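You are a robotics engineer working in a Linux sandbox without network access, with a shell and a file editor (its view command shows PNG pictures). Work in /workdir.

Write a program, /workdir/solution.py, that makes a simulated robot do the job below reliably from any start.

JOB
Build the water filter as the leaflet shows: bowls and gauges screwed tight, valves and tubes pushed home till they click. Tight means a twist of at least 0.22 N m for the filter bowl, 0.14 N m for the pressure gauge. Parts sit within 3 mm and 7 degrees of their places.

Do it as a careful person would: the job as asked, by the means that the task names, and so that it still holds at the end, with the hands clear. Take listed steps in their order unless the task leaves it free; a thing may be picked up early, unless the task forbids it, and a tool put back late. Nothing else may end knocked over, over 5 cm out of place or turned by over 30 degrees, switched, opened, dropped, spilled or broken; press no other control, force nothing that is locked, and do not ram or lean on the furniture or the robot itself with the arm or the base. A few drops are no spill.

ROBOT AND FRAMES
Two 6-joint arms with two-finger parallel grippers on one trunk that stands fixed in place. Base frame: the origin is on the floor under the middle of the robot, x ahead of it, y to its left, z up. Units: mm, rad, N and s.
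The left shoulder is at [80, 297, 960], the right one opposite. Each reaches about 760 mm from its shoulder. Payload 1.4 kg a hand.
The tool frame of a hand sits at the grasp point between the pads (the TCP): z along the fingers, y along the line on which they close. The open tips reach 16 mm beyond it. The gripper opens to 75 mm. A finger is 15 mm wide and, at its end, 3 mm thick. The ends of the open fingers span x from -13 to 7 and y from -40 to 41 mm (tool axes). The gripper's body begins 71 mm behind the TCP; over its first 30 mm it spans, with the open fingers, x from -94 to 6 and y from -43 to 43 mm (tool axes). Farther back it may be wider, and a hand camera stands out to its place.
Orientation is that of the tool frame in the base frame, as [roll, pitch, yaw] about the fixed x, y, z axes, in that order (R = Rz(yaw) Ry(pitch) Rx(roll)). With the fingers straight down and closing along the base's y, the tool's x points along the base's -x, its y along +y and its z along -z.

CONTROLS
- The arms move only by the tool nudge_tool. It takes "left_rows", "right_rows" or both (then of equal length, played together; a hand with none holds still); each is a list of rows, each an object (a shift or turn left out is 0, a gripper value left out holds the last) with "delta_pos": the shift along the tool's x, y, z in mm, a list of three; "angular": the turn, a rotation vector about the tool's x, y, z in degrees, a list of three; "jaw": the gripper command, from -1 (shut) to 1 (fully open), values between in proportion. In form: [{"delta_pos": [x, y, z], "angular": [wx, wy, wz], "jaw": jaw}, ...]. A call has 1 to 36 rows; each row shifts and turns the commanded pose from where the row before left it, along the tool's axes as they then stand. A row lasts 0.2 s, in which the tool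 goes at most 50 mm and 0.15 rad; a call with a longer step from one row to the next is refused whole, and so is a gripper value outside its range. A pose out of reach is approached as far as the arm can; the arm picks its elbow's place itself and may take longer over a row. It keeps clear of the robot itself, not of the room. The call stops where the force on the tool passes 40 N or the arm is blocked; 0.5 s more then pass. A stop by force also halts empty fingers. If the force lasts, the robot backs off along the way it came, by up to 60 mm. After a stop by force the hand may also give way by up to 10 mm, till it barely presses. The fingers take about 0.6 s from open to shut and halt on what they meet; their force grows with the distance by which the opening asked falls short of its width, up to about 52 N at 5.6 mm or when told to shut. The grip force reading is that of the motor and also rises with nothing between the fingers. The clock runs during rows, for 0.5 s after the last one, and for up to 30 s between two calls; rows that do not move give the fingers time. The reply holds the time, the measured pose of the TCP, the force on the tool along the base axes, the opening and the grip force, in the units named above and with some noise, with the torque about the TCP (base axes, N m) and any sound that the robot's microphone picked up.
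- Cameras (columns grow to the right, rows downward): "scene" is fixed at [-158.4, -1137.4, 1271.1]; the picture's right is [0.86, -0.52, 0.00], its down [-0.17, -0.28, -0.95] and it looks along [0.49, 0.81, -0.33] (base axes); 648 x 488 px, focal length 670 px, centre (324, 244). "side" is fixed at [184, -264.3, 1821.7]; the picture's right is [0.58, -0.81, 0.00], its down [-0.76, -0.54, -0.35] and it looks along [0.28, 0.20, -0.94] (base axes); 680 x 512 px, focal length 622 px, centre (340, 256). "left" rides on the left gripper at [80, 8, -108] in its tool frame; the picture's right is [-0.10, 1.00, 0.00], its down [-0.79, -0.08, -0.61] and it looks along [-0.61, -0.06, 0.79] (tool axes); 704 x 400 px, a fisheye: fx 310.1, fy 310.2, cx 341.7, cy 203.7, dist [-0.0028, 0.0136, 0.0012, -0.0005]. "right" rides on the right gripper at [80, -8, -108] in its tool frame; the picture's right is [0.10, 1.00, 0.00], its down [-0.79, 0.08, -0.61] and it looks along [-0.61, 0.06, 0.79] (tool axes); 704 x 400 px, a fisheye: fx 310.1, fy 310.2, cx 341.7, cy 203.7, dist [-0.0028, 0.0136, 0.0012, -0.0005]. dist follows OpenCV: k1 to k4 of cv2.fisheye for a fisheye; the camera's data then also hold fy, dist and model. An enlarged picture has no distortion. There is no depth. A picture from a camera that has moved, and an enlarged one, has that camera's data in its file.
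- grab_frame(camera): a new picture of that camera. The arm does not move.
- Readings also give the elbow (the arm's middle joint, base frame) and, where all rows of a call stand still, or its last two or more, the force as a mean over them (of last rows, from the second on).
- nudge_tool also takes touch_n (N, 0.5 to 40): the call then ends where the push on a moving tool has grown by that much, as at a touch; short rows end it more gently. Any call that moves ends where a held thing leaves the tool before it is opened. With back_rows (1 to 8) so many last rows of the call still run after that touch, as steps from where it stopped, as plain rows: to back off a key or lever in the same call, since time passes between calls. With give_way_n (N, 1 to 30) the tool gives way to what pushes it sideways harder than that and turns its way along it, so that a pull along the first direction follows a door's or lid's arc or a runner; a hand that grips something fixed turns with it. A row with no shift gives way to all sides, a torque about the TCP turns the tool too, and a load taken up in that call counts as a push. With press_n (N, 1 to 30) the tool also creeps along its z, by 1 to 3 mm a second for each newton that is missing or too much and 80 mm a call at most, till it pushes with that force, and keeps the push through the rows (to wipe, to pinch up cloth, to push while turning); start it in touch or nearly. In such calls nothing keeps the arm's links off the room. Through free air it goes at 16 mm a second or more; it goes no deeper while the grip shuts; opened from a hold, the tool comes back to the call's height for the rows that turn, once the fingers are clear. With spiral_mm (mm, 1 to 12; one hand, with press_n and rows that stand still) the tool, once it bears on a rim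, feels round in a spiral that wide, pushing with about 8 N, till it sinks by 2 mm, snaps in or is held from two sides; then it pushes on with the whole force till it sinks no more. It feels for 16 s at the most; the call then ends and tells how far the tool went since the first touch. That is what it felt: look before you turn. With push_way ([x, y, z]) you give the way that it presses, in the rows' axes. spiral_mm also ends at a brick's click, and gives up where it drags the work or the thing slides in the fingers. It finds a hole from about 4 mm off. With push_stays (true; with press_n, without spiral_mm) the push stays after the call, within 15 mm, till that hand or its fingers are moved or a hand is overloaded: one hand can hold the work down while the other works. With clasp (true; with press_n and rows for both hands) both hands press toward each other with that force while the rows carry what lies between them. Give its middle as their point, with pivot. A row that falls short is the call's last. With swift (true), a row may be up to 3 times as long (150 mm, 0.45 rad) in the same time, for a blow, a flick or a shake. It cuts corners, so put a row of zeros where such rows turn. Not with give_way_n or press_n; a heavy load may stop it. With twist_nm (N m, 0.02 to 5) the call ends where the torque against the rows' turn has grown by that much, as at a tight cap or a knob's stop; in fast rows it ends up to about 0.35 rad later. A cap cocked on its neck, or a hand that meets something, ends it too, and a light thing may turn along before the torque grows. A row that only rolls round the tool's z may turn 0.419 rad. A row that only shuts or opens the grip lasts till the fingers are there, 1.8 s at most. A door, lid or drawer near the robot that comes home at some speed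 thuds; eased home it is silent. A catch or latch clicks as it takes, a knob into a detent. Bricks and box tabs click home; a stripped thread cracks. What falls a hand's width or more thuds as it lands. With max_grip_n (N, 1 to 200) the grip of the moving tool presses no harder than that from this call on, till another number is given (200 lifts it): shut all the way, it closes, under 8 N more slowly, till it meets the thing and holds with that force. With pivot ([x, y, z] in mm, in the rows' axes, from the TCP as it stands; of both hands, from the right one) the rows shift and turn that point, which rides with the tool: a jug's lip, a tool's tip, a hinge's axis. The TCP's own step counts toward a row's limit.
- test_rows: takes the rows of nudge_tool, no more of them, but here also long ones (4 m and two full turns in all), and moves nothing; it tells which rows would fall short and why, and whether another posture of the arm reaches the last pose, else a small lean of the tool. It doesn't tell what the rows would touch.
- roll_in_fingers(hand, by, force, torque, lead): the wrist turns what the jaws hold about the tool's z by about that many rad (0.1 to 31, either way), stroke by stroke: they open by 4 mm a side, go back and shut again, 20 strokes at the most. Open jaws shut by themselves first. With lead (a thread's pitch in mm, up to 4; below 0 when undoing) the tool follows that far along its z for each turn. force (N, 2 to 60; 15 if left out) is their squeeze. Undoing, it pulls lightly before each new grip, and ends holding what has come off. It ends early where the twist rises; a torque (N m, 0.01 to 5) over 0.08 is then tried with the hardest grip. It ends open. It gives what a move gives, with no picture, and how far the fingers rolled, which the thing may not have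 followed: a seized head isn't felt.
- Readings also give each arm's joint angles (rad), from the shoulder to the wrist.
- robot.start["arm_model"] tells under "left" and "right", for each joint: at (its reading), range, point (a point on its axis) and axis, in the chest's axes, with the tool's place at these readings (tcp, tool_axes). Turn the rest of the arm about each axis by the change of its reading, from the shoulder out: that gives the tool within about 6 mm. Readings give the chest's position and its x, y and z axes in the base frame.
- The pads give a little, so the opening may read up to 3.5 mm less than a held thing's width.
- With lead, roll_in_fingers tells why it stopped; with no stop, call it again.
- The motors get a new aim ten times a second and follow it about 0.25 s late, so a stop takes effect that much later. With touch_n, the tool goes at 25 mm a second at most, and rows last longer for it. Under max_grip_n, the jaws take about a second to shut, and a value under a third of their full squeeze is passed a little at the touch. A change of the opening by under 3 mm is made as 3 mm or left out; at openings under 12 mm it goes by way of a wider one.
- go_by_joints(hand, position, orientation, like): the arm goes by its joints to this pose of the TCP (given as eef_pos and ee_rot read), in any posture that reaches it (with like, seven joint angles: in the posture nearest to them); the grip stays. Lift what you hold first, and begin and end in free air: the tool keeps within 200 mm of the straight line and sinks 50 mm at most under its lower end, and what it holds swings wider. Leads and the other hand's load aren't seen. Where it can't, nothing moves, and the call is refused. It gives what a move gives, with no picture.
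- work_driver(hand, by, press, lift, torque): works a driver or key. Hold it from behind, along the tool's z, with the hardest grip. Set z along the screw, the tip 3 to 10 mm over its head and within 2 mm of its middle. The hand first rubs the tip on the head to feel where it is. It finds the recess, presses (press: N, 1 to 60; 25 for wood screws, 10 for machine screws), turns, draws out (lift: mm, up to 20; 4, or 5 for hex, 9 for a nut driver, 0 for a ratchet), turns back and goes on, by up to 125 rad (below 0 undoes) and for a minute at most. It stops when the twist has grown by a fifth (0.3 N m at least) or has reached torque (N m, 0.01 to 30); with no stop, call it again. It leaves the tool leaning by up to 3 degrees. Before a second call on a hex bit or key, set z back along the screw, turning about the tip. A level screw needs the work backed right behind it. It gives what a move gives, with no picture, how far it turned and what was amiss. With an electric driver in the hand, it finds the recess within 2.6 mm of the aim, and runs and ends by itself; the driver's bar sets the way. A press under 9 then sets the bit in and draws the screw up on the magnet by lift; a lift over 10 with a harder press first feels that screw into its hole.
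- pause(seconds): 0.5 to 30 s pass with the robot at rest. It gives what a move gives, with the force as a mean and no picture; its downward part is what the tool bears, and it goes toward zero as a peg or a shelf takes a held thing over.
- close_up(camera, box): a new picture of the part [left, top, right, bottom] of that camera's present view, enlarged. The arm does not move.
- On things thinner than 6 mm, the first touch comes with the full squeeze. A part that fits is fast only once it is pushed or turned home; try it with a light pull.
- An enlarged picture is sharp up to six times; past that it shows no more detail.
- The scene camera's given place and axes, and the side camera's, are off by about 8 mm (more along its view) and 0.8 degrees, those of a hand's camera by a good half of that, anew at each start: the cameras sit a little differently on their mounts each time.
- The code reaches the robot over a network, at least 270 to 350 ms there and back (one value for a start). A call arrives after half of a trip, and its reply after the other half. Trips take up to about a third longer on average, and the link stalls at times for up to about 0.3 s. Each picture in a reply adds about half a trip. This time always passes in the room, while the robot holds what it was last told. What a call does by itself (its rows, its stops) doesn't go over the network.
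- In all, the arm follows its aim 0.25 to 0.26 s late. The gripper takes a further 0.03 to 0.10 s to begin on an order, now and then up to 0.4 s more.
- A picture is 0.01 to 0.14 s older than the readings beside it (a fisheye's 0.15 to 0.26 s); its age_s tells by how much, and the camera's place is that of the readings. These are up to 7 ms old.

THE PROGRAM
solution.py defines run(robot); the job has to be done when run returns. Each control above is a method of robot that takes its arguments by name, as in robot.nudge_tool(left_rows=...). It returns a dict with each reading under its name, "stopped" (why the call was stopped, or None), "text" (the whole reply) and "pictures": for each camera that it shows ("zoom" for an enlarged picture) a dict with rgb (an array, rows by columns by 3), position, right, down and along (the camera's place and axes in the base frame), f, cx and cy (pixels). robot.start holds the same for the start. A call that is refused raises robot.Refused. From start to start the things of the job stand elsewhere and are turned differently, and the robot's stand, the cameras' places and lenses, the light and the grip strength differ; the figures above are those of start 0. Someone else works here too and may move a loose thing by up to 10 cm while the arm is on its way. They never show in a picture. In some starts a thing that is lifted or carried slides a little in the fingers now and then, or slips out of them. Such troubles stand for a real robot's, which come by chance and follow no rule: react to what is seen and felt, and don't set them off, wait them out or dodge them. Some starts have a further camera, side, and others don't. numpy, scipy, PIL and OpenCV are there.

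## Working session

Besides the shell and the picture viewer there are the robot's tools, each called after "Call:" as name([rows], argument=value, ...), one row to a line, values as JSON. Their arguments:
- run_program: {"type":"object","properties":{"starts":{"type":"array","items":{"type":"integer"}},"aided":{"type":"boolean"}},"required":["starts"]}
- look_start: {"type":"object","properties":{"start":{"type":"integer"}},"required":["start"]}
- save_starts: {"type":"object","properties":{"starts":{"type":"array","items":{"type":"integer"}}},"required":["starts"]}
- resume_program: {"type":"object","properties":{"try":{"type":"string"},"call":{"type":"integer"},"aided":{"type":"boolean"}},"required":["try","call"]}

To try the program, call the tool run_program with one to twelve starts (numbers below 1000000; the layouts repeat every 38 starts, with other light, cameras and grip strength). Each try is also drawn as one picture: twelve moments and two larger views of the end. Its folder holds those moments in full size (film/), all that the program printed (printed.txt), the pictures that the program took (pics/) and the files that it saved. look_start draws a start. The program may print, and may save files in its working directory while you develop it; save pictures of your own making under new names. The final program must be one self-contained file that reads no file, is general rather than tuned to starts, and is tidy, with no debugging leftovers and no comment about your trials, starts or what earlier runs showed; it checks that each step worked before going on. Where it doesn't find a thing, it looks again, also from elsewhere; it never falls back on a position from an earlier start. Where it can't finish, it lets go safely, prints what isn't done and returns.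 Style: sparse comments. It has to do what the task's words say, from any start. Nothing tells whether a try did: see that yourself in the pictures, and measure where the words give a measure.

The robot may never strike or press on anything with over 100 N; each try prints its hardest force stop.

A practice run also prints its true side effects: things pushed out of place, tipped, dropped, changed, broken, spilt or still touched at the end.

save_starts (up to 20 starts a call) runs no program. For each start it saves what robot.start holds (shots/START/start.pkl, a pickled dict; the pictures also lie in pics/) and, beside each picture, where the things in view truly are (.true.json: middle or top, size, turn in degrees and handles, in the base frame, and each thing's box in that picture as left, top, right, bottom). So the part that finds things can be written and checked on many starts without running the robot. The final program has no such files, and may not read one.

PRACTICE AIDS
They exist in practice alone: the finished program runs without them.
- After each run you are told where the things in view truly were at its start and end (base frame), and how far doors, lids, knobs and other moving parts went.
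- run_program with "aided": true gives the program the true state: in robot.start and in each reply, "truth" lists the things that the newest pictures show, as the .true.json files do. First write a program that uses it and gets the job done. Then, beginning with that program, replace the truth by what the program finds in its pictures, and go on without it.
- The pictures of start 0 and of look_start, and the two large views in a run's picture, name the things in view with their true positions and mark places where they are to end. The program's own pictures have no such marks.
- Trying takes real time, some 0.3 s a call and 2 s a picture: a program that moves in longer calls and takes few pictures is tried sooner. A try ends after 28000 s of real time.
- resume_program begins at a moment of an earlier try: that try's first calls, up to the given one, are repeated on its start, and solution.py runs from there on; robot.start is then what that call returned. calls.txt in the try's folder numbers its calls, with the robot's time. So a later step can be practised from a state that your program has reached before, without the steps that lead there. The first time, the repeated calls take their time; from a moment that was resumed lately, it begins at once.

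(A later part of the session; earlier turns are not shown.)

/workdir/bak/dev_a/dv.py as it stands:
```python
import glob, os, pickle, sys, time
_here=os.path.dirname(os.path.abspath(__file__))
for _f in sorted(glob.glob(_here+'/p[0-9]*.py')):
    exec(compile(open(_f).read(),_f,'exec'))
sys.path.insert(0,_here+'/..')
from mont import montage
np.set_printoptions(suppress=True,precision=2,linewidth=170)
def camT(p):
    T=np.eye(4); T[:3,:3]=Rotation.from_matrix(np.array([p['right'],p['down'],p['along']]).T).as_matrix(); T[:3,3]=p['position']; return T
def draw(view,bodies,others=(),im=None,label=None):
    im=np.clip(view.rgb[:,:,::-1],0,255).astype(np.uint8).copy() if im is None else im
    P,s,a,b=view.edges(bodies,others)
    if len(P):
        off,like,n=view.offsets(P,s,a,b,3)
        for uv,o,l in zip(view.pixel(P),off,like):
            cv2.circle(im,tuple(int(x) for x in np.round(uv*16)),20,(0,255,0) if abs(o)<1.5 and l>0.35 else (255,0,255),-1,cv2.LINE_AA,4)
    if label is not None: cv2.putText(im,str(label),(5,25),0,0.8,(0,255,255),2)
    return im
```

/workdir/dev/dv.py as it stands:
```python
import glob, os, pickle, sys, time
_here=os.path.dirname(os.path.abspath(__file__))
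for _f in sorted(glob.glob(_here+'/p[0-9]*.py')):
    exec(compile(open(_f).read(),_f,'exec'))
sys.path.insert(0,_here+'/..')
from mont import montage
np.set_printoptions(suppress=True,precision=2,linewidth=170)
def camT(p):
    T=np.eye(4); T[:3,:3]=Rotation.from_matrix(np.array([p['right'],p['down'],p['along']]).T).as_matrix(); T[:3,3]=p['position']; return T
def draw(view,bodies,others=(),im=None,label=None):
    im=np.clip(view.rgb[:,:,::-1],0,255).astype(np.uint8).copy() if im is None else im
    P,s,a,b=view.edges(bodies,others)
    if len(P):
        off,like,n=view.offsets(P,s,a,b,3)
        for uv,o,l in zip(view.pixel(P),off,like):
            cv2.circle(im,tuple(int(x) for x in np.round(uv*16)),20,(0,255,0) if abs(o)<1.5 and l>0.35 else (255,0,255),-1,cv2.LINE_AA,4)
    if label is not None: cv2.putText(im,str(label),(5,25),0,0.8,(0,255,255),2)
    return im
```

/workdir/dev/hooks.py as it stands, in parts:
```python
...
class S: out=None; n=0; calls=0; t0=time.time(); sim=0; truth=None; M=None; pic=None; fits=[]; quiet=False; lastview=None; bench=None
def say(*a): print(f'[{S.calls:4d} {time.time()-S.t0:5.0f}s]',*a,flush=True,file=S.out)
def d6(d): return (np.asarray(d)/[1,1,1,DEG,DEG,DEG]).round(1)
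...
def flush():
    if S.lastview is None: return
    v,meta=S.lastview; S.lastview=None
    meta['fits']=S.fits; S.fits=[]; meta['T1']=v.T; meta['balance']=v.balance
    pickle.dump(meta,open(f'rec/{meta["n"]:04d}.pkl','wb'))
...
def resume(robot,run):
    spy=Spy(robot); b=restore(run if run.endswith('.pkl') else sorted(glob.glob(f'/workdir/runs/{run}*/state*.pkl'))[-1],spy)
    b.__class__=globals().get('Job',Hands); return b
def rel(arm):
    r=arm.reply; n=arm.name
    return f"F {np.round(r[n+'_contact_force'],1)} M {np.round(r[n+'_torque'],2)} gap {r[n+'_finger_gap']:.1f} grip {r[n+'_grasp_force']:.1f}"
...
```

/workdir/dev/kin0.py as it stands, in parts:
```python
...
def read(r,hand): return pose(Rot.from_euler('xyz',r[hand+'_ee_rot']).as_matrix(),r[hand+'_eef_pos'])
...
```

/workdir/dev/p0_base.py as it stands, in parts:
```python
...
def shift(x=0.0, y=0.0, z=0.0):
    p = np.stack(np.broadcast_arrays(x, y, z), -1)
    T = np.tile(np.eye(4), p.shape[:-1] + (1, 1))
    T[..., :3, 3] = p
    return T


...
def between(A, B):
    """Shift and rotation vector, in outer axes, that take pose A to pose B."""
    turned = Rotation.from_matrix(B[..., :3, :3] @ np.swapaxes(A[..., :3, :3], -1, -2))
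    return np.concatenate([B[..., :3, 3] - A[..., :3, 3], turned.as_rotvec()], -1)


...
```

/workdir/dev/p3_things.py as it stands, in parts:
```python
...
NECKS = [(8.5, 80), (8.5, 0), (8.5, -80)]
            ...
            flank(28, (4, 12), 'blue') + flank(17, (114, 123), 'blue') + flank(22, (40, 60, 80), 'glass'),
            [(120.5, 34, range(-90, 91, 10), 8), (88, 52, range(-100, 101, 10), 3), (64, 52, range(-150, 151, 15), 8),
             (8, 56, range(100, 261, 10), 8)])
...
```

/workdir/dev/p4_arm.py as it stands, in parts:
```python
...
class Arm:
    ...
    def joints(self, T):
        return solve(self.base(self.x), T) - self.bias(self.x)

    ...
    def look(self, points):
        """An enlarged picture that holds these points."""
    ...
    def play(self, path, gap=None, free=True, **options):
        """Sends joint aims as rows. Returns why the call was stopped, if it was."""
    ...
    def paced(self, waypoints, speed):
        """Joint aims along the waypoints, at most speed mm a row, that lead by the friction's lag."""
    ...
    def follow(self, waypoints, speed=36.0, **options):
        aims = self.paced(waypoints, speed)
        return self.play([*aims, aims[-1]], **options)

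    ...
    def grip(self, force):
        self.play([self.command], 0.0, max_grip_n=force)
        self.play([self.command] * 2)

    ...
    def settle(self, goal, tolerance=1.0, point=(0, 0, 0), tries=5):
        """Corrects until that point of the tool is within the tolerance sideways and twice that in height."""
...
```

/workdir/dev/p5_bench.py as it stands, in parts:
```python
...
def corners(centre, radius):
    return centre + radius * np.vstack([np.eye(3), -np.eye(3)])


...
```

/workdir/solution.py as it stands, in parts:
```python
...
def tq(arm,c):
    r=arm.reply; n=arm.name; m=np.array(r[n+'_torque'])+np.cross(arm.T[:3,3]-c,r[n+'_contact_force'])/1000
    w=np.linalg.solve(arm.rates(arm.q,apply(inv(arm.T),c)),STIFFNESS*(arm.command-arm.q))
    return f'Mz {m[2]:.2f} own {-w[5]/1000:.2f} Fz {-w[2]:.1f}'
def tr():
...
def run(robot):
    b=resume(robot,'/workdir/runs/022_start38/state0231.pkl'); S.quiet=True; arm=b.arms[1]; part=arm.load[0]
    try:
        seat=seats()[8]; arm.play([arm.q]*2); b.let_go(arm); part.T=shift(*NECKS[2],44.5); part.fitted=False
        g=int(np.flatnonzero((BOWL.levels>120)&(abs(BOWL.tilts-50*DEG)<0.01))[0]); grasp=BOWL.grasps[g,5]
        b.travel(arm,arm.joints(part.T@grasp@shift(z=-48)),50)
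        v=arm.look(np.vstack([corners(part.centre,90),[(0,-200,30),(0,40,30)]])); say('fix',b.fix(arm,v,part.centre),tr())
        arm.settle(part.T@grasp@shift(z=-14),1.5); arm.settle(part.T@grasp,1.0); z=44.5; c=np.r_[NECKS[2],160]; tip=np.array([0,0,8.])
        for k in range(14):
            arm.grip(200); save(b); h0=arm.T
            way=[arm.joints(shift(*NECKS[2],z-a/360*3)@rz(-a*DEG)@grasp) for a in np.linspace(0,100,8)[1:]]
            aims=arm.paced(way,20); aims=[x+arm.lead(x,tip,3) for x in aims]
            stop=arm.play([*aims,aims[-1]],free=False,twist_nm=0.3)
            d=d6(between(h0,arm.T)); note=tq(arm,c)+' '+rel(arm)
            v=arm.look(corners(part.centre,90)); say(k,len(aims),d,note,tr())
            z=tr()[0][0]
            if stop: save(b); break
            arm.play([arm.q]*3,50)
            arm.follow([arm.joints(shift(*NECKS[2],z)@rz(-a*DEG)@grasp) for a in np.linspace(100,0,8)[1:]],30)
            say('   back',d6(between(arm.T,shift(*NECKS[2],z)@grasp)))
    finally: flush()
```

```bash
cd /workdir/dev; cut -c1-260 ../runs/023_start38/log.txt
```

```text
[ 234    33s]    route 3 0.2s
[ 237    39s] fix True [(45.0, -75.0, 0)]
[ 249    49s]    grip F [-4.5 -2.4  0.1] M [ 0.21 -0.29  0.05] gap 32.6 grip 52.3
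[ 251    56s] 0 19 [ -4.9   7.5  -4.1  -1.   -0.2 -99.2] Mz 0.08 own 1.37 Fz -0.6 F [ 0.8 -0.5  8.5] M [-0.02  0.4   0.08] gap 32.6 grip 52.0 [(44.0, -174.0, 0)]
[ 253    61s]    back [-0.4 -2.2  1.6  0.1  0.2 -0.1]
[ 255    63s]    grip F [-3.7  0.   1.1] M [-0.05  0.11 -0.13] gap 33.0 grip 52.4
[ 257    71s] 1 19 [ -3.3   4.3  -4.3  -0.9   0.2 -99.9] Mz 0.12 own -0.64 Fz 2.6 F [-2.5 -3.6  7.4] M [-0.14  0.39  0.1 ] gap 33.0 grip 52.5 [(44.0, 115.0, 0)]
[ 259    76s]    back [-0.8 -3.4  3.3  0.7  0.5 -1. ]
[ 261    78s]    grip F [-1.7  1.   2.2] M [-0.02  0.04 -0.12] gap 48.6 grip 52.0
[ 263    83s] 2 19 [  -2.6    4.5   -2.6   -0.7    0.3 -100.6] Mz 0.09 own -9.59 Fz 16.2 F [-1.1 -3.6  1. ] M [-0.42  0.15  0.08] gap 48.6 grip 51.5 [(43.0, 67.0, 0)]
[ 265    89s]    back [-0.4  1.2  4.4  2.4  0.   0.5]
[ 267    91s]    grip F [-4.9  3.9 -7.1] M [ 0.02  0.07 -0.13] gap 51.4 grip 52.3
[ 269    99s] 3 19 [ -6.    9.5  -2.7  -0.1  -0.2 -96. ] Mz 0.08 own 8.74 Fz -10.2 F [ 7.8  2.5 -4.8] M [-0.84  0.32  0.12] gap 51.4 grip 51.7 [(43.0, 71.0, 0)]
[ 271   104s]    back [ 1.1  3.9  1.9  2.  -0.4  1.1]
[ 273   106s]    grip F [ 1.4  1.2 -3.4] M [-0.11  0.23 -0.17] gap 50.6 grip 49.4
[ 275   112s] 4 19 [ -7.4  13.9  -3.9  -0.6   0.4 -96. ] Mz 0.17 own 9.10 Fz -9.1 F [-1.9 -4.  -1.7] M [-0.42  0.28  0.12] gap 50.6 grip 49.5 [(43.0, 76.0, 0)]
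[ 277   118s]    back [ 1.   4.   1.7  2.1 -1.   0.6]
[ 279   120s]    grip F [-3.5  0.3 -2.7] M [ 0.01  0.08 -0.08] gap 50.4 grip 48.0
[ 281   127s] 5 20 [ -8.5  14.6  -3.6  -0.3  -0.6 -97.4] Mz 0.16 own 9.23 Fz -9.7 F [-1.8 -3.4  0.1] M [-0.12  0.07  0.11] gap 50.4 grip 48.8 [(43.0, 76.0, 0)]
[ 283   132s]    back [ 2.3  1.6  2.5  0.7 -0.6  1. ]
[ 285   134s]    grip F [-6.7 -2.  -1. ] M [-0.03  0.06 -0.12] gap 50.4 grip 49.0
[ 287   141s] 6 19 [ -7.1  11.9  -3.1  -1.1   0.8 -96.9] Mz 0.22 own 10.44 Fz -12.1 F [-4.8 -5.8  0.7] M [-0.05  0.11  0.13] gap 50.4 grip 49.0 [(43.0, 77.0, 0)]
[ 289   146s]    back [ 2.1  0.7  2.8  1.1 -0.8  0.8]
[ 291   148s]    grip F [-7.3 -3.1  0.7] M [-0.11  0.04 -0.09] gap 50.4 grip 48.1
[ 293   154s] 7 19 [ -6.5  10.8  -2.9  -1.1   0.5 -97.2] Mz 0.19 own 8.64 Fz -9.5 F [-8.1 -5.3  2.3] M [0.01 0.06 0.1 ] gap 50.4 grip 48.4 [(43.0, 77.0, 0)]
[ 295   160s]    back [ 2.1  0.5  3.3  0.5 -0.7  1. ]
[ 297   162s]    grip F [-9.4 -5.   2.4] M [-0.11 -0.01 -0.14] gap 50.4 grip 49.0
[ 299   169s] 8 19 [ -6.5  10.9  -2.5  -1.4   1.1 -97.3] Mz 0.24 own 7.52 Fz -8.1 F [-7.9 -6.8  2.6] M [ 0.12 -0.01  0.13] gap 50.4 grip 48.6 [(43.0, 76.0, 0)]
[ 301   174s]    back [ 1.7  0.4  3.8  0.3 -1.2  0.3]
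[ 303   176s]    grip F [-8.9 -4.6  2.9] M [-0.13  0.06 -0.09] gap 50.2 grip 48.7
[ 304   180s]    STOP nudge_tool stopped in row 18 (right hand): the torque grew by the amount asked; the commanded pose is now the measured one
[ 306   183s] 9 19 [ -6.6   7.4  -0.6  -1.1   0.6 -89.8] Mz -0.14 own -0.00 Fz 0.0 F [4.3 2.8 4. ] M [ 0.17  0.21 -0.11] gap 50.4 grip 48.6 [(43.0, 85.0, 0)]
```

```bash
cd /workdir/dev
sed -i 's/\[(120.5, 34, range(-90, 91, 10), 8)/[(124, 34, range(-90, 91, 10), 8)/' p3_things.py
python3 - <<'E'
s=open('../solution.py').read()
s=s.replace("""            say('   back',d6(between(arm.T,shift(*NECKS[2],z)@grasp)))
""","""            e=d6(between(arm.T,shift(*NECKS[2],z)@grasp)); n=S.calls; arm.settle(shift(*NECKS[2],z)@grasp,2.0); say('   back',e,S.calls-n)
""").replace("range(14)","range(20)").replace(""" own {-w[5]/1000:.2f} Fz {-w[2]:.1f}""",""" dq {((arm.command-arm.q)/DEG).round(1)}""").replace("            v=arm.look(corners(part.centre,90)); say(k","            v=arm.look(corners(part.centre,90)); say(k")
open('../solution.py','w').write(s)
E
```

```text
(no output)
```

Call:
resume_program(try="022_start38", call=231, aided=true)

```text
start 38: the program ran to its end; ended at 568 s after 89 calls; force stops 0; side effects: sink bowl2 is still touched; picture: runs/024_start38/film.png
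truly, at the start (base frame, mm): bowl gasket middle [415.0, 73.0, 755.0], turned -90.0 degrees; sediment cartridge middle [530.0, 405.0, 782.0], turned 81.0 degrees; bowl gasket middle [415.0, -15.0, 755.0], turned -90.0 degrees; carbon cartridge middle [364.0, 328.0, 782.0], turned 160.0 degrees; bowl gasket middle [415.0, -103.0, 755.0], turned -90.0 degrees; polishing cartridge middle [474.0, 238.0, 782.0], turned -152.0 degrees; filter bowl middle [761.0, -331.0, 767.0], turned 51.0 degrees; filter bowl middle [372.0, -457.0, 767.0], turned 25.0 degrees; filter bowl middle [429.0, -338.0, 767.0], turned -175.0 degrees; pressure gauge middle [401.0, 182.0, 757.0], turned 7.0 degrees; inlet valve middle [576.0, 281.0, 751.0], turned -152.0 degrees; inlet tube middle [492.0, -380.0, 781.0], turned -90.0 degrees; pressure gauge middle [632.0, 356.0, 757.0], turned 103.0 degrees; outlet valve middle [481.0, -471.0, 751.0], turned 135.0 degrees; outlet tube middle [548.0, -380.0, 781.0], turned -90.0 degrees
truly, at the end (base frame, mm): bowl gasket middle [573.0, 64.0, 773.0], turned -43.0 degrees; sediment cartridge middle [530.0, 405.0, 782.0], turned 81.0 degrees; bowl gasket middle [573.0, -15.0, 773.0], turned -137.0 degrees; carbon cartridge middle [364.0, 328.0, 782.0], turned 160.0 degrees; bowl gasket middle [573.0, -95.0, 773.0], turned -154.0 degrees; polishing cartridge middle [474.0, 238.0, 782.0], turned -152.0 degrees; filter bowl middle [761.0, -331.0, 767.0], turned 51.0 degrees; filter bowl middle [372.0, -457.0, 767.0], turned 25.0 degrees; filter bowl middle [573.0, -95.0, 840.0], turned -79.0 degrees; pressure gauge middle [401.0, 182.0, 757.0], turned 7.0 degrees; inlet valve middle [576.0, 281.0, 751.0], turned -152.0 degrees; inlet tube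 middle [492.0, -380.0, 781.0], turned -90.0 degrees; pressure gauge middle [632.0, 356.0, 757.0], turned 103.0 degrees; outlet valve middle [481.0, -471.0, 751.0], turned 135.0 degrees; outlet tube middle [548.0, -380.0, 781.0], turned -90.0 degrees; leaflet middle [738.0, -8.0, 873.0], turned -89.0 degrees
```

```bash
cd /workdir/dev; grep -v "  grip F" ../runs/024_start38/log.txt | cut -c1-260 
```

```text
[ 234     6s]    route 3 0.2s
[ 237    12s] fix True [(45.0, -75.0, 0)]
[ 245    26s] 0 19 [ -5.    8.2  -2.8  -0.9   0.7 -98. ] Mz 0.14 dq [ 0.1  0.5 -0.1  2.6  0.6 -2.4] F [-2.2 -5.   2.4] M [-0.19  0.37  0.1 ] gap 32.6 grip 51.7 [(44.0, -173.0, 0)]
[ 248    31s]    back [-4.5 -0.1 -4.   1.2  1.2  0.1] 1
[ 252    40s] 1 19 [ -5.8   8.2  -4.1  -0.6   0.8 -98.3] Mz 0.17 dq [ 0.2  0.9 -1.   3.5 -0.1 -2.5] F [ 0.4 -3.3  1.8] M [-0.34  0.6   0.15] gap 33.0 grip 51.7 [(43.0, 89.0, 0)]
[ 254    44s]    back [-1.2 -0.4 -0.7  1.1  0.1 -0.8] 0
[ 258    55s] 2 20 [  -5.5    8.4   -3.6   -0.6   -0.5 -100.2] Mz 0.11 dq [-0.2  0.3  0.3  1.8  1.1 -1.3] F [-2.6 -1.6  4.2] M [-0.15  0.06  0.09] gap 32.6 grip 51.7 [(43.0, -10.0, 0)]
[ 261    59s]    back [-2.  -1.   0.2  0.9  0.7 -0.1] 1
[ 266    69s] 3 19 [ -5.3   7.8  -3.8  -0.7   1.  -99.2] Mz 0.18 dq [ 0.2  0.   1.   0.9 -0.2 -1.4] F [-4.3 -3.6  2.2] M [-0.11  0.17  0.14] gap 33.0 grip 51.4 [(42.0, -108.0, 0)]
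[ 268    73s]    back [ 0.8  0.6  1.4  1.1 -0.2  0. ] 0
[ 272    82s] 4 19 [ -5.3   7.9  -3.5  -0.6   0.3 -99.2] Mz 0.17 dq [ 0.1  0.4  0.   1.9  0.3 -1.4] F [-4.5 -3.7  1.7] M [-0.24  0.    0.14] gap 33.0 grip 51.7 [(41.0, 155.0, 0)]
[ 274    86s]    back [ 0.5 -0.5  1.6  0.9  0.4 -0.1] 0
[ 278    96s] 5 19 [ -5.    7.6  -3.9  -0.6   0.2 -99.4] Mz 0.13 dq [ 0.1 -0.   0.8  1.5  0.3 -1.8] F [-2.5 -3.4  3.9] M [-0.22  0.48  0.1 ] gap 32.6 grip 51.9 [(40.0, 57.0, 0)]
[ 281   101s]    back [-1.  -2.1  1.1  0.8 -0.3 -0.8] 1
[ 285   110s] 6 19 [ -5.4   8.2  -2.9  -0.8   0.1 -99.2] Mz 0.16 dq [ 0.1  0.4 -0.1  2.4 -0.2 -1.9] F [-2.6 -4.4  0.1] M [-0.27  0.25  0.13] gap 32.8 grip 51.5 [(39.0, -39.0, 0)]
[ 288   115s]    back [-1.1 -1.4 -1.9  0.9  0.5 -0.2] 1
[ 292   123s] 7 19 [ -4.3   6.   -4.1  -0.3  -0.4 -98.7] Mz 0.14 dq [ 0.1  0.6 -0.3  3.   0.6 -2.6] F [-3.4 -3.1  4.4] M [-0.31  0.26  0.12] gap 33.0 grip 52.2 [(38.0, -138.0, 0)]
[ 294   127s]    back [-1.9 -0.4  0.5  1.3  0.1 -0.7] 0
[ 298   139s] 8 20 [ -5.2   7.3  -3.4  -0.5  -0.7 -99.2] Mz 0.11 dq [ 0.   0.6 -0.3  2.7  0.4 -2.3] F [-1.8 -3.9  2.2] M [-0.32  0.31  0.08] gap 32.6 grip 51.9 [(38.0, 125.0, 0)]
[ 301   144s]    back [-1.2  0.8 -2.8  1.4  0.2 -0.4] 1
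[ 305   154s] 9 20 [ -5.6   8.9  -4.8  -0.1  -0.9 -99.6] Mz 0.16 dq [ 0.1  0.5  0.1  2.1  1.  -1.4] F [-6.8 -4.   7.6] M [0.05 0.37 0.11] gap 33.0 grip 51.9 [(37.0, 26.0, 0)]
[ 307   159s]    back [-1.2 -0.7 -0.7  0.8  0.6  0.8] 0
[ 311   169s] 10 19 [ -3.6   5.2  -4.2  -0.6   0.2 -98.7] Mz 0.14 dq [ 0.2  0.2  0.6  1.8  0.6 -1.9] F [-5.3 -3.6  5.9] M [-0.07  0.25  0.12] gap 33.0 grip 52.1 [(36.0, -73.0, 0)]
[ 315   177s]    back [-1.7  1.5 -1.4  1.6  0.  -0.5] 2
[ 318   183s]    STOP nudge_tool stopped in row 6 (right hand): the torque grew by the amount asked; the commanded pose is now the measured one
[ 320   186s] 11 19 [  0.4  -0.1  -0.9  -0.8  -0.5 -16.8] Mz -1.15 dq [0. 0. 0. 0. 0. 0.] F [-7.3  2.  -0.3] M [ 0.1  -0.63 -1.1 ] gap 33.1 grip 52.6 [(36.0, -79.0, 0)]
```

```bash
cd /workdir/dev; ls ../runs/024_start38/*.pkl | tail -3
cat > ../solution.py <<'E'
import sys
sys.path.insert(0,'/workdir/dev')
from hooks import *
def tq(arm,c):
    r=arm.reply; n=arm.name; m=np.array(r[n+'_torque'])+np.cross(arm.T[:3,3]-c,r[n+'_contact_force'])/1000
    return f'Mz {m[2]:.2f} dq {((arm.command-arm.q)/DEG).round(1)}'
def tr():
    t=[t for t in S.truth if t['name']=='filter bowl' and t['tilt']<30]; return [(x['foot_top_z'][0]-740,x['yaw'],x['tilt']) for x in t]
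def run(robot):
    b=resume(robot,'/workdir/runs/024_start38/state0317.pkl'); S.quiet=True; arm=b.arms[1]
    try:
        g=int(np.flatnonzero((BOWL.levels>120)&(abs(BOWL.tilts-50*DEG)<0.01))[0]); grasp=BOWL.grasps[g,5]
        z=36; c=np.r_[NECKS[2],160]; tip=np.array([0,0,8.]); arm.play([arm.q]*3,50)
        for f in (6,10,15,22,32,200):
            arm.settle(shift(*NECKS[2],z)@grasp,2.0); arm.grip(f); h0=arm.T
            way=[arm.joints(shift(*NECKS[2],z)@rz(-a*DEG)@grasp) for a in np.linspace(0,45,5)[1:]]
            aims=arm.paced(way,20)
            stop=arm.play([*aims,aims[-1]],free=False)
            d=d6(between(h0,arm.T)); note=tq(arm,c)+' '+rel(arm)
            v=arm.look(corners(c,90)); say(f,len(aims),d,note,tr())
            arm.play([arm.command]*3,free=False); say('   still',tq(arm,c),rel(arm))
            arm.play([arm.q]*2,free=False); say('   relaxed',tq(arm,c),rel(arm))
            arm.play([arm.q]*3,50); say('   open',tq(arm,c),rel(arm))
            arm.follow([arm.joints(shift(*NECKS[2],z)@rz(-a*DEG)@grasp) for a in np.linspace(45,0,5)[1:]],30)
        say(arm.reply['text'])
    finally: flush()
E
```

```text
../runs/024_start38/state0309.pkl
../runs/024_start38/state0317.pkl
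../runs/024_start38/state0320.pkl
```

Call:
resume_program(try="024_start38", call=317, aided=true)

```text
start 38: the program ran to its end; ended at 661 s after 59 calls; force stops 0; side effects: none; picture: runs/025_start38/film.png
truly, at the start (base frame, mm): bowl gasket middle [415.0, 73.0, 755.0], turned -90.0 degrees; sediment cartridge middle [530.0, 405.0, 782.0], turned 81.0 degrees; bowl gasket middle [415.0, -15.0, 755.0], turned -90.0 degrees; carbon cartridge middle [364.0, 328.0, 782.0], turned 160.0 degrees; bowl gasket middle [415.0, -103.0, 755.0], turned -90.0 degrees; polishing cartridge middle [474.0, 238.0, 782.0], turned -152.0 degrees; filter bowl middle [761.0, -331.0, 767.0], turned 51.0 degrees; filter bowl middle [372.0, -457.0, 767.0], turned 25.0 degrees; filter bowl middle [429.0, -338.0, 767.0], turned -175.0 degrees; pressure gauge middle [401.0, 182.0, 757.0], turned 7.0 degrees; inlet valve middle [576.0, 281.0, 751.0], turned -152.0 degrees; inlet tube middle [492.0, -380.0, 781.0], turned -90.0 degrees; pressure gauge middle [632.0, 356.0, 757.0], turned 103.0 degrees; outlet valve middle [481.0, -471.0, 751.0], turned 135.0 degrees; outlet tube middle [548.0, -380.0, 781.0], turned -90.0 degrees
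truly, at the end (base frame, mm): bowl gasket middle [573.0, 64.0, 773.0], turned -43.0 degrees; sediment cartridge middle [530.0, 405.0, 782.0], turned 81.0 degrees; bowl gasket middle [573.0, -15.0, 773.0], turned -137.0 degrees; carbon cartridge middle [364.0, 328.0, 782.0], turned 160.0 degrees; bowl gasket middle [573.0, -95.0, 773.0], turned -156.0 degrees; polishing cartridge middle [474.0, 238.0, 782.0], turned -152.0 degrees; filter bowl middle [761.0, -331.0, 767.0], turned 51.0 degrees; filter bowl middle [372.0, -457.0, 767.0], turned 25.0 degrees; filter bowl middle [573.0, -95.0, 839.0], turned -80.0 degrees; pressure gauge middle [401.0, 182.0, 757.0], turned 7.0 degrees; inlet valve middle [576.0, 281.0, 751.0], turned -152.0 degrees; inlet tube middle [492.0, -380.0, 781.0], turned -90.0 degrees; pressure gauge middle [632.0, 356.0, 757.0], turned 103.0 degrees; outlet valve middle [481.0, -471.0, 751.0], turned 135.0 degrees; outlet tube middle [548.0, -380.0, 781.0], turned -90.0 degrees; leaflet middle [738.0, -8.0, 873.0], turned -89.0 degrees
```

```bash
cd /workdir/dev; grep -v "  grip F" ../runs/025_start38/log.txt | cut -c1-200 
```

```text
[ 323   172s] 6 10 [ -2.8   2.2   0.4   0.1   0.9 -44.1] Mz 0.14 dq [ 0.1 -0.5  0.7 -0.9 -1.2 -0.9] F [ 6.7  1.4 -0.1] M [-0.05 -0.07  0.12] gap 33.8 grip 3.5 [(36.0, -76.0, 0)]
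[ 324   173s]    still Mz 0.07 dq [ 0.  -0.5  0.7 -1.  -0.9 -0.7] F [6.2 1.9 0.2] M [-0.05  0.04  0.06] gap 33.8 grip 2.8
[ 325   175s]    relaxed Mz 0.07 dq [-0.1 -0.2  0.4 -0.5 -0.2 -0.1] F [-6.2 -2.9 -0.6] M [ 0.07 -0.16  0.07] gap 33.8 grip 2.5
[ 326   176s]    open Mz 0.02 dq [ 0.  -0.  -0.1  0.1 -0.  -0. ] F [-5.5 -2.7 -0.3] M [ 0.02 -0.13  0.02] gap 49.8 grip 0.0
[ 333   188s] 10 10 [ -6.    1.3  -0.1  -1.    0.9 -44.9] Mz 0.25 dq [-0.2 -0.3  0.6 -2.2 -0.3 -1.1] F [4.9 1.2 0. ] M [-0.11  0.08  0.24] gap 33.4 grip 9.2 [(36.0, -76.0, 0)]
[ 334   190s]    still Mz 0.25 dq [-0.2 -0.2  0.5 -1.9 -0.3 -0.9] F [ 5.   0.7 -0.8] M [-0.09  0.02  0.24] gap 33.4 grip 8.6
[ 335   192s]    relaxed Mz 0.10 dq [-0.2 -0.2  0.6 -0.9  0.4  0. ] F [-2.5 -1.8 -5. ] M [ 0.15 -0.1   0.1 ] gap 33.4 grip 8.9
[ 336   193s]    open Mz 0.03 dq [ 0.  -0.  -0.1  0.5  0.2 -0. ] F [-3.9 -2.1 -2.3] M [ 0.03 -0.07  0.03] gap 50.6 grip 0.0
[ 342   203s] 15 10 [ -6.5   0.9   0.7  -0.6   0.7 -43.3] Mz 0.33 dq [ 0.  -0.2  0.8 -2.4 -1.1 -1.7] F [7.8 2.1 0.7] M [-0.13 -0.08  0.31] gap 33.4 grip 15.1 [(36.0, -77.0, 0)]
[ 343   205s]    still Mz 0.28 dq [ 0.  -0.2  0.7 -2.4 -1.  -1.6] F [ 7.4  1.6 -1.2] M [-0.15 -0.01  0.26] gap 33.3 grip 14.6
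[ 344   206s]    relaxed Mz -0.00 dq [ 0.  -0.   0.1 -0.3 -0.1 -0. ] F [-0.3  0.2 -3.1] M [ 0.07 -0.25  0.  ] gap 33.3 grip 14.4
[ 345   207s]    open Mz -0.00 dq [ 0.   0.  -0.1  0.5  0.   0. ] F [-0.4 -0.1 -2. ] M [-0.03 -0.1   0.  ] gap 50.2 grip 0.1
[ 351   217s] 22 10 [  2.7   4.4  -1.3   0.7  -1.7 -42.6] Mz 0.45 dq [ 0.  -0.6  0.1  1.9 -1.5 -2.7] F [ 7.   1.8 -1.8] M [-0.11 -0.14  0.44] gap 33.1 grip 21.1 [(36.0, -77.0, 0)]
[ 352   219s]    still Mz 0.36 dq [-0.  -0.5  0.   2.  -1.1 -2.3] F [ 7.4  3.1 -2.3] M [-0.13 -0.05  0.35] gap 33.0 grip 21.0
[ 353   221s]    relaxed Mz 0.17 dq [-0.2  0.  -0.4  0.6 -0.  -0. ] F [ 1.2 -0.4  2.5] M [0.09 0.07 0.17] gap 33.0 grip 20.8
[ 354   222s]    open Mz 0.03 dq [ 0.  -0.1  0.1  0.1 -0.1 -0.1] F [1.  0.1 1.9] M [-0.02  0.06  0.03] gap 49.9 grip 0.0
[ 361   233s] 32 10 [  0.    3.3  -1.5   0.2  -1.5 -42. ] Mz 0.73 dq [ 0.1 -0.7  0.3  0.9 -2.  -3.6] F [ 0.5 -1.   1.5] M [-0.13 -0.13  0.73] gap 33.1 grip 29.6 [(36.0, -78.0, 0)]
[ 362   235s]    still Mz 0.68 dq [ 0.1 -0.6  0.2  1.  -1.7 -3.3] F [ 1.1 -0.4  1.9] M [-0.12 -0.11  0.68] gap 33.1 grip 29.3
[ 363   237s]    relaxed Mz 0.19 dq [ 0.1 -0.1 -0.1  0.2 -0.  -0.1] F [ 1.1 -0.4  5.7] M [0.04 0.26 0.19] gap 33.1 grip 29.9
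[ 364   238s]    open Mz 0.03 dq [ 0.  -0.1  0.1  0.1  0.1  0. ] F [-3.8 -1.6  2. ] M [0.03 0.03 0.03] gap 50.1 grip 0.0
[ 372   253s] 200 10 [ -8.    1.   -0.3  -1.7  -0.5 -41. ] Mz 1.20 dq [ 0.2 -0.2  0.5 -2.5 -2.  -4.2] F [ 2.9 -4.2  3.9] M [0.12 0.25 1.14] gap 33.1 grip 51.9 [(36.0, -80.0, 0)]
[ 373   255s]    still Mz 1.10 dq [ 0.2 -0.1  0.3 -2.2 -1.6 -3.9] F [ 4.5 -4.1  4.5] M [0.   0.42 1.04] gap 33.3 grip 51.9
[ 374   256s]    relaxed Mz 0.30 dq [-0.  -0.   0.1 -0.2 -0.1 -0. ] F [-1.7 -4.2 -0.1] M [0.28 0.03 0.26] gap 33.3 grip 52.4
[ 375   258s]    open Mz 0.01 dq [ 0.  -0.   0.   0.   0.1  0. ] F [-3.2 -1.9 -1.1] M [0.01 0.06 0.  ] gap 50.2 grip 0.0
[ 376   260s] time: 660.4
left_eef_pos: [232.8, 463.1, 1103.8]
left_ee_rot: [3.138, 0.487, -2.388]
left_contact_force: [-0.1, -0.5, 0.3]
left_torque: [0.02, 0.01, -0.02]
left_finger_gap: 65.8
left_grasp_force: 0.1
left_joint angles: [-0.754, -0.291, 0.0, 1.59, 1.356, 1.573, 0.0]
left_elbow: [18.8, 261.9, 1213.2]
right_eef_pos: [576.3, -93.1, 918.2]
right_ee_rot: [-2.927, 0.895, -1.642]
right_contact_force: [-8.8, -0.5, -1.4]
right_torque: [-0.02, 0.0, -0.08]
right_finger_gap: 50.2
right_grasp_force: 0.0
right_joint angles: [0.229, 0.728, 0.0, 1.251, 0.55, 0.841, -0.929]
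right_elbow: [250.9, -256.0, 1157.0]
right joints allow a turn about the tool's z of: [2.967, -1.047]
chest position: [-0.1, 0.1, 960.2]
chest axes: [[1.0, 0.0, 0.0], [0.0, 1.0, 0.0], [0.0, 0.0, 1.0]]
```

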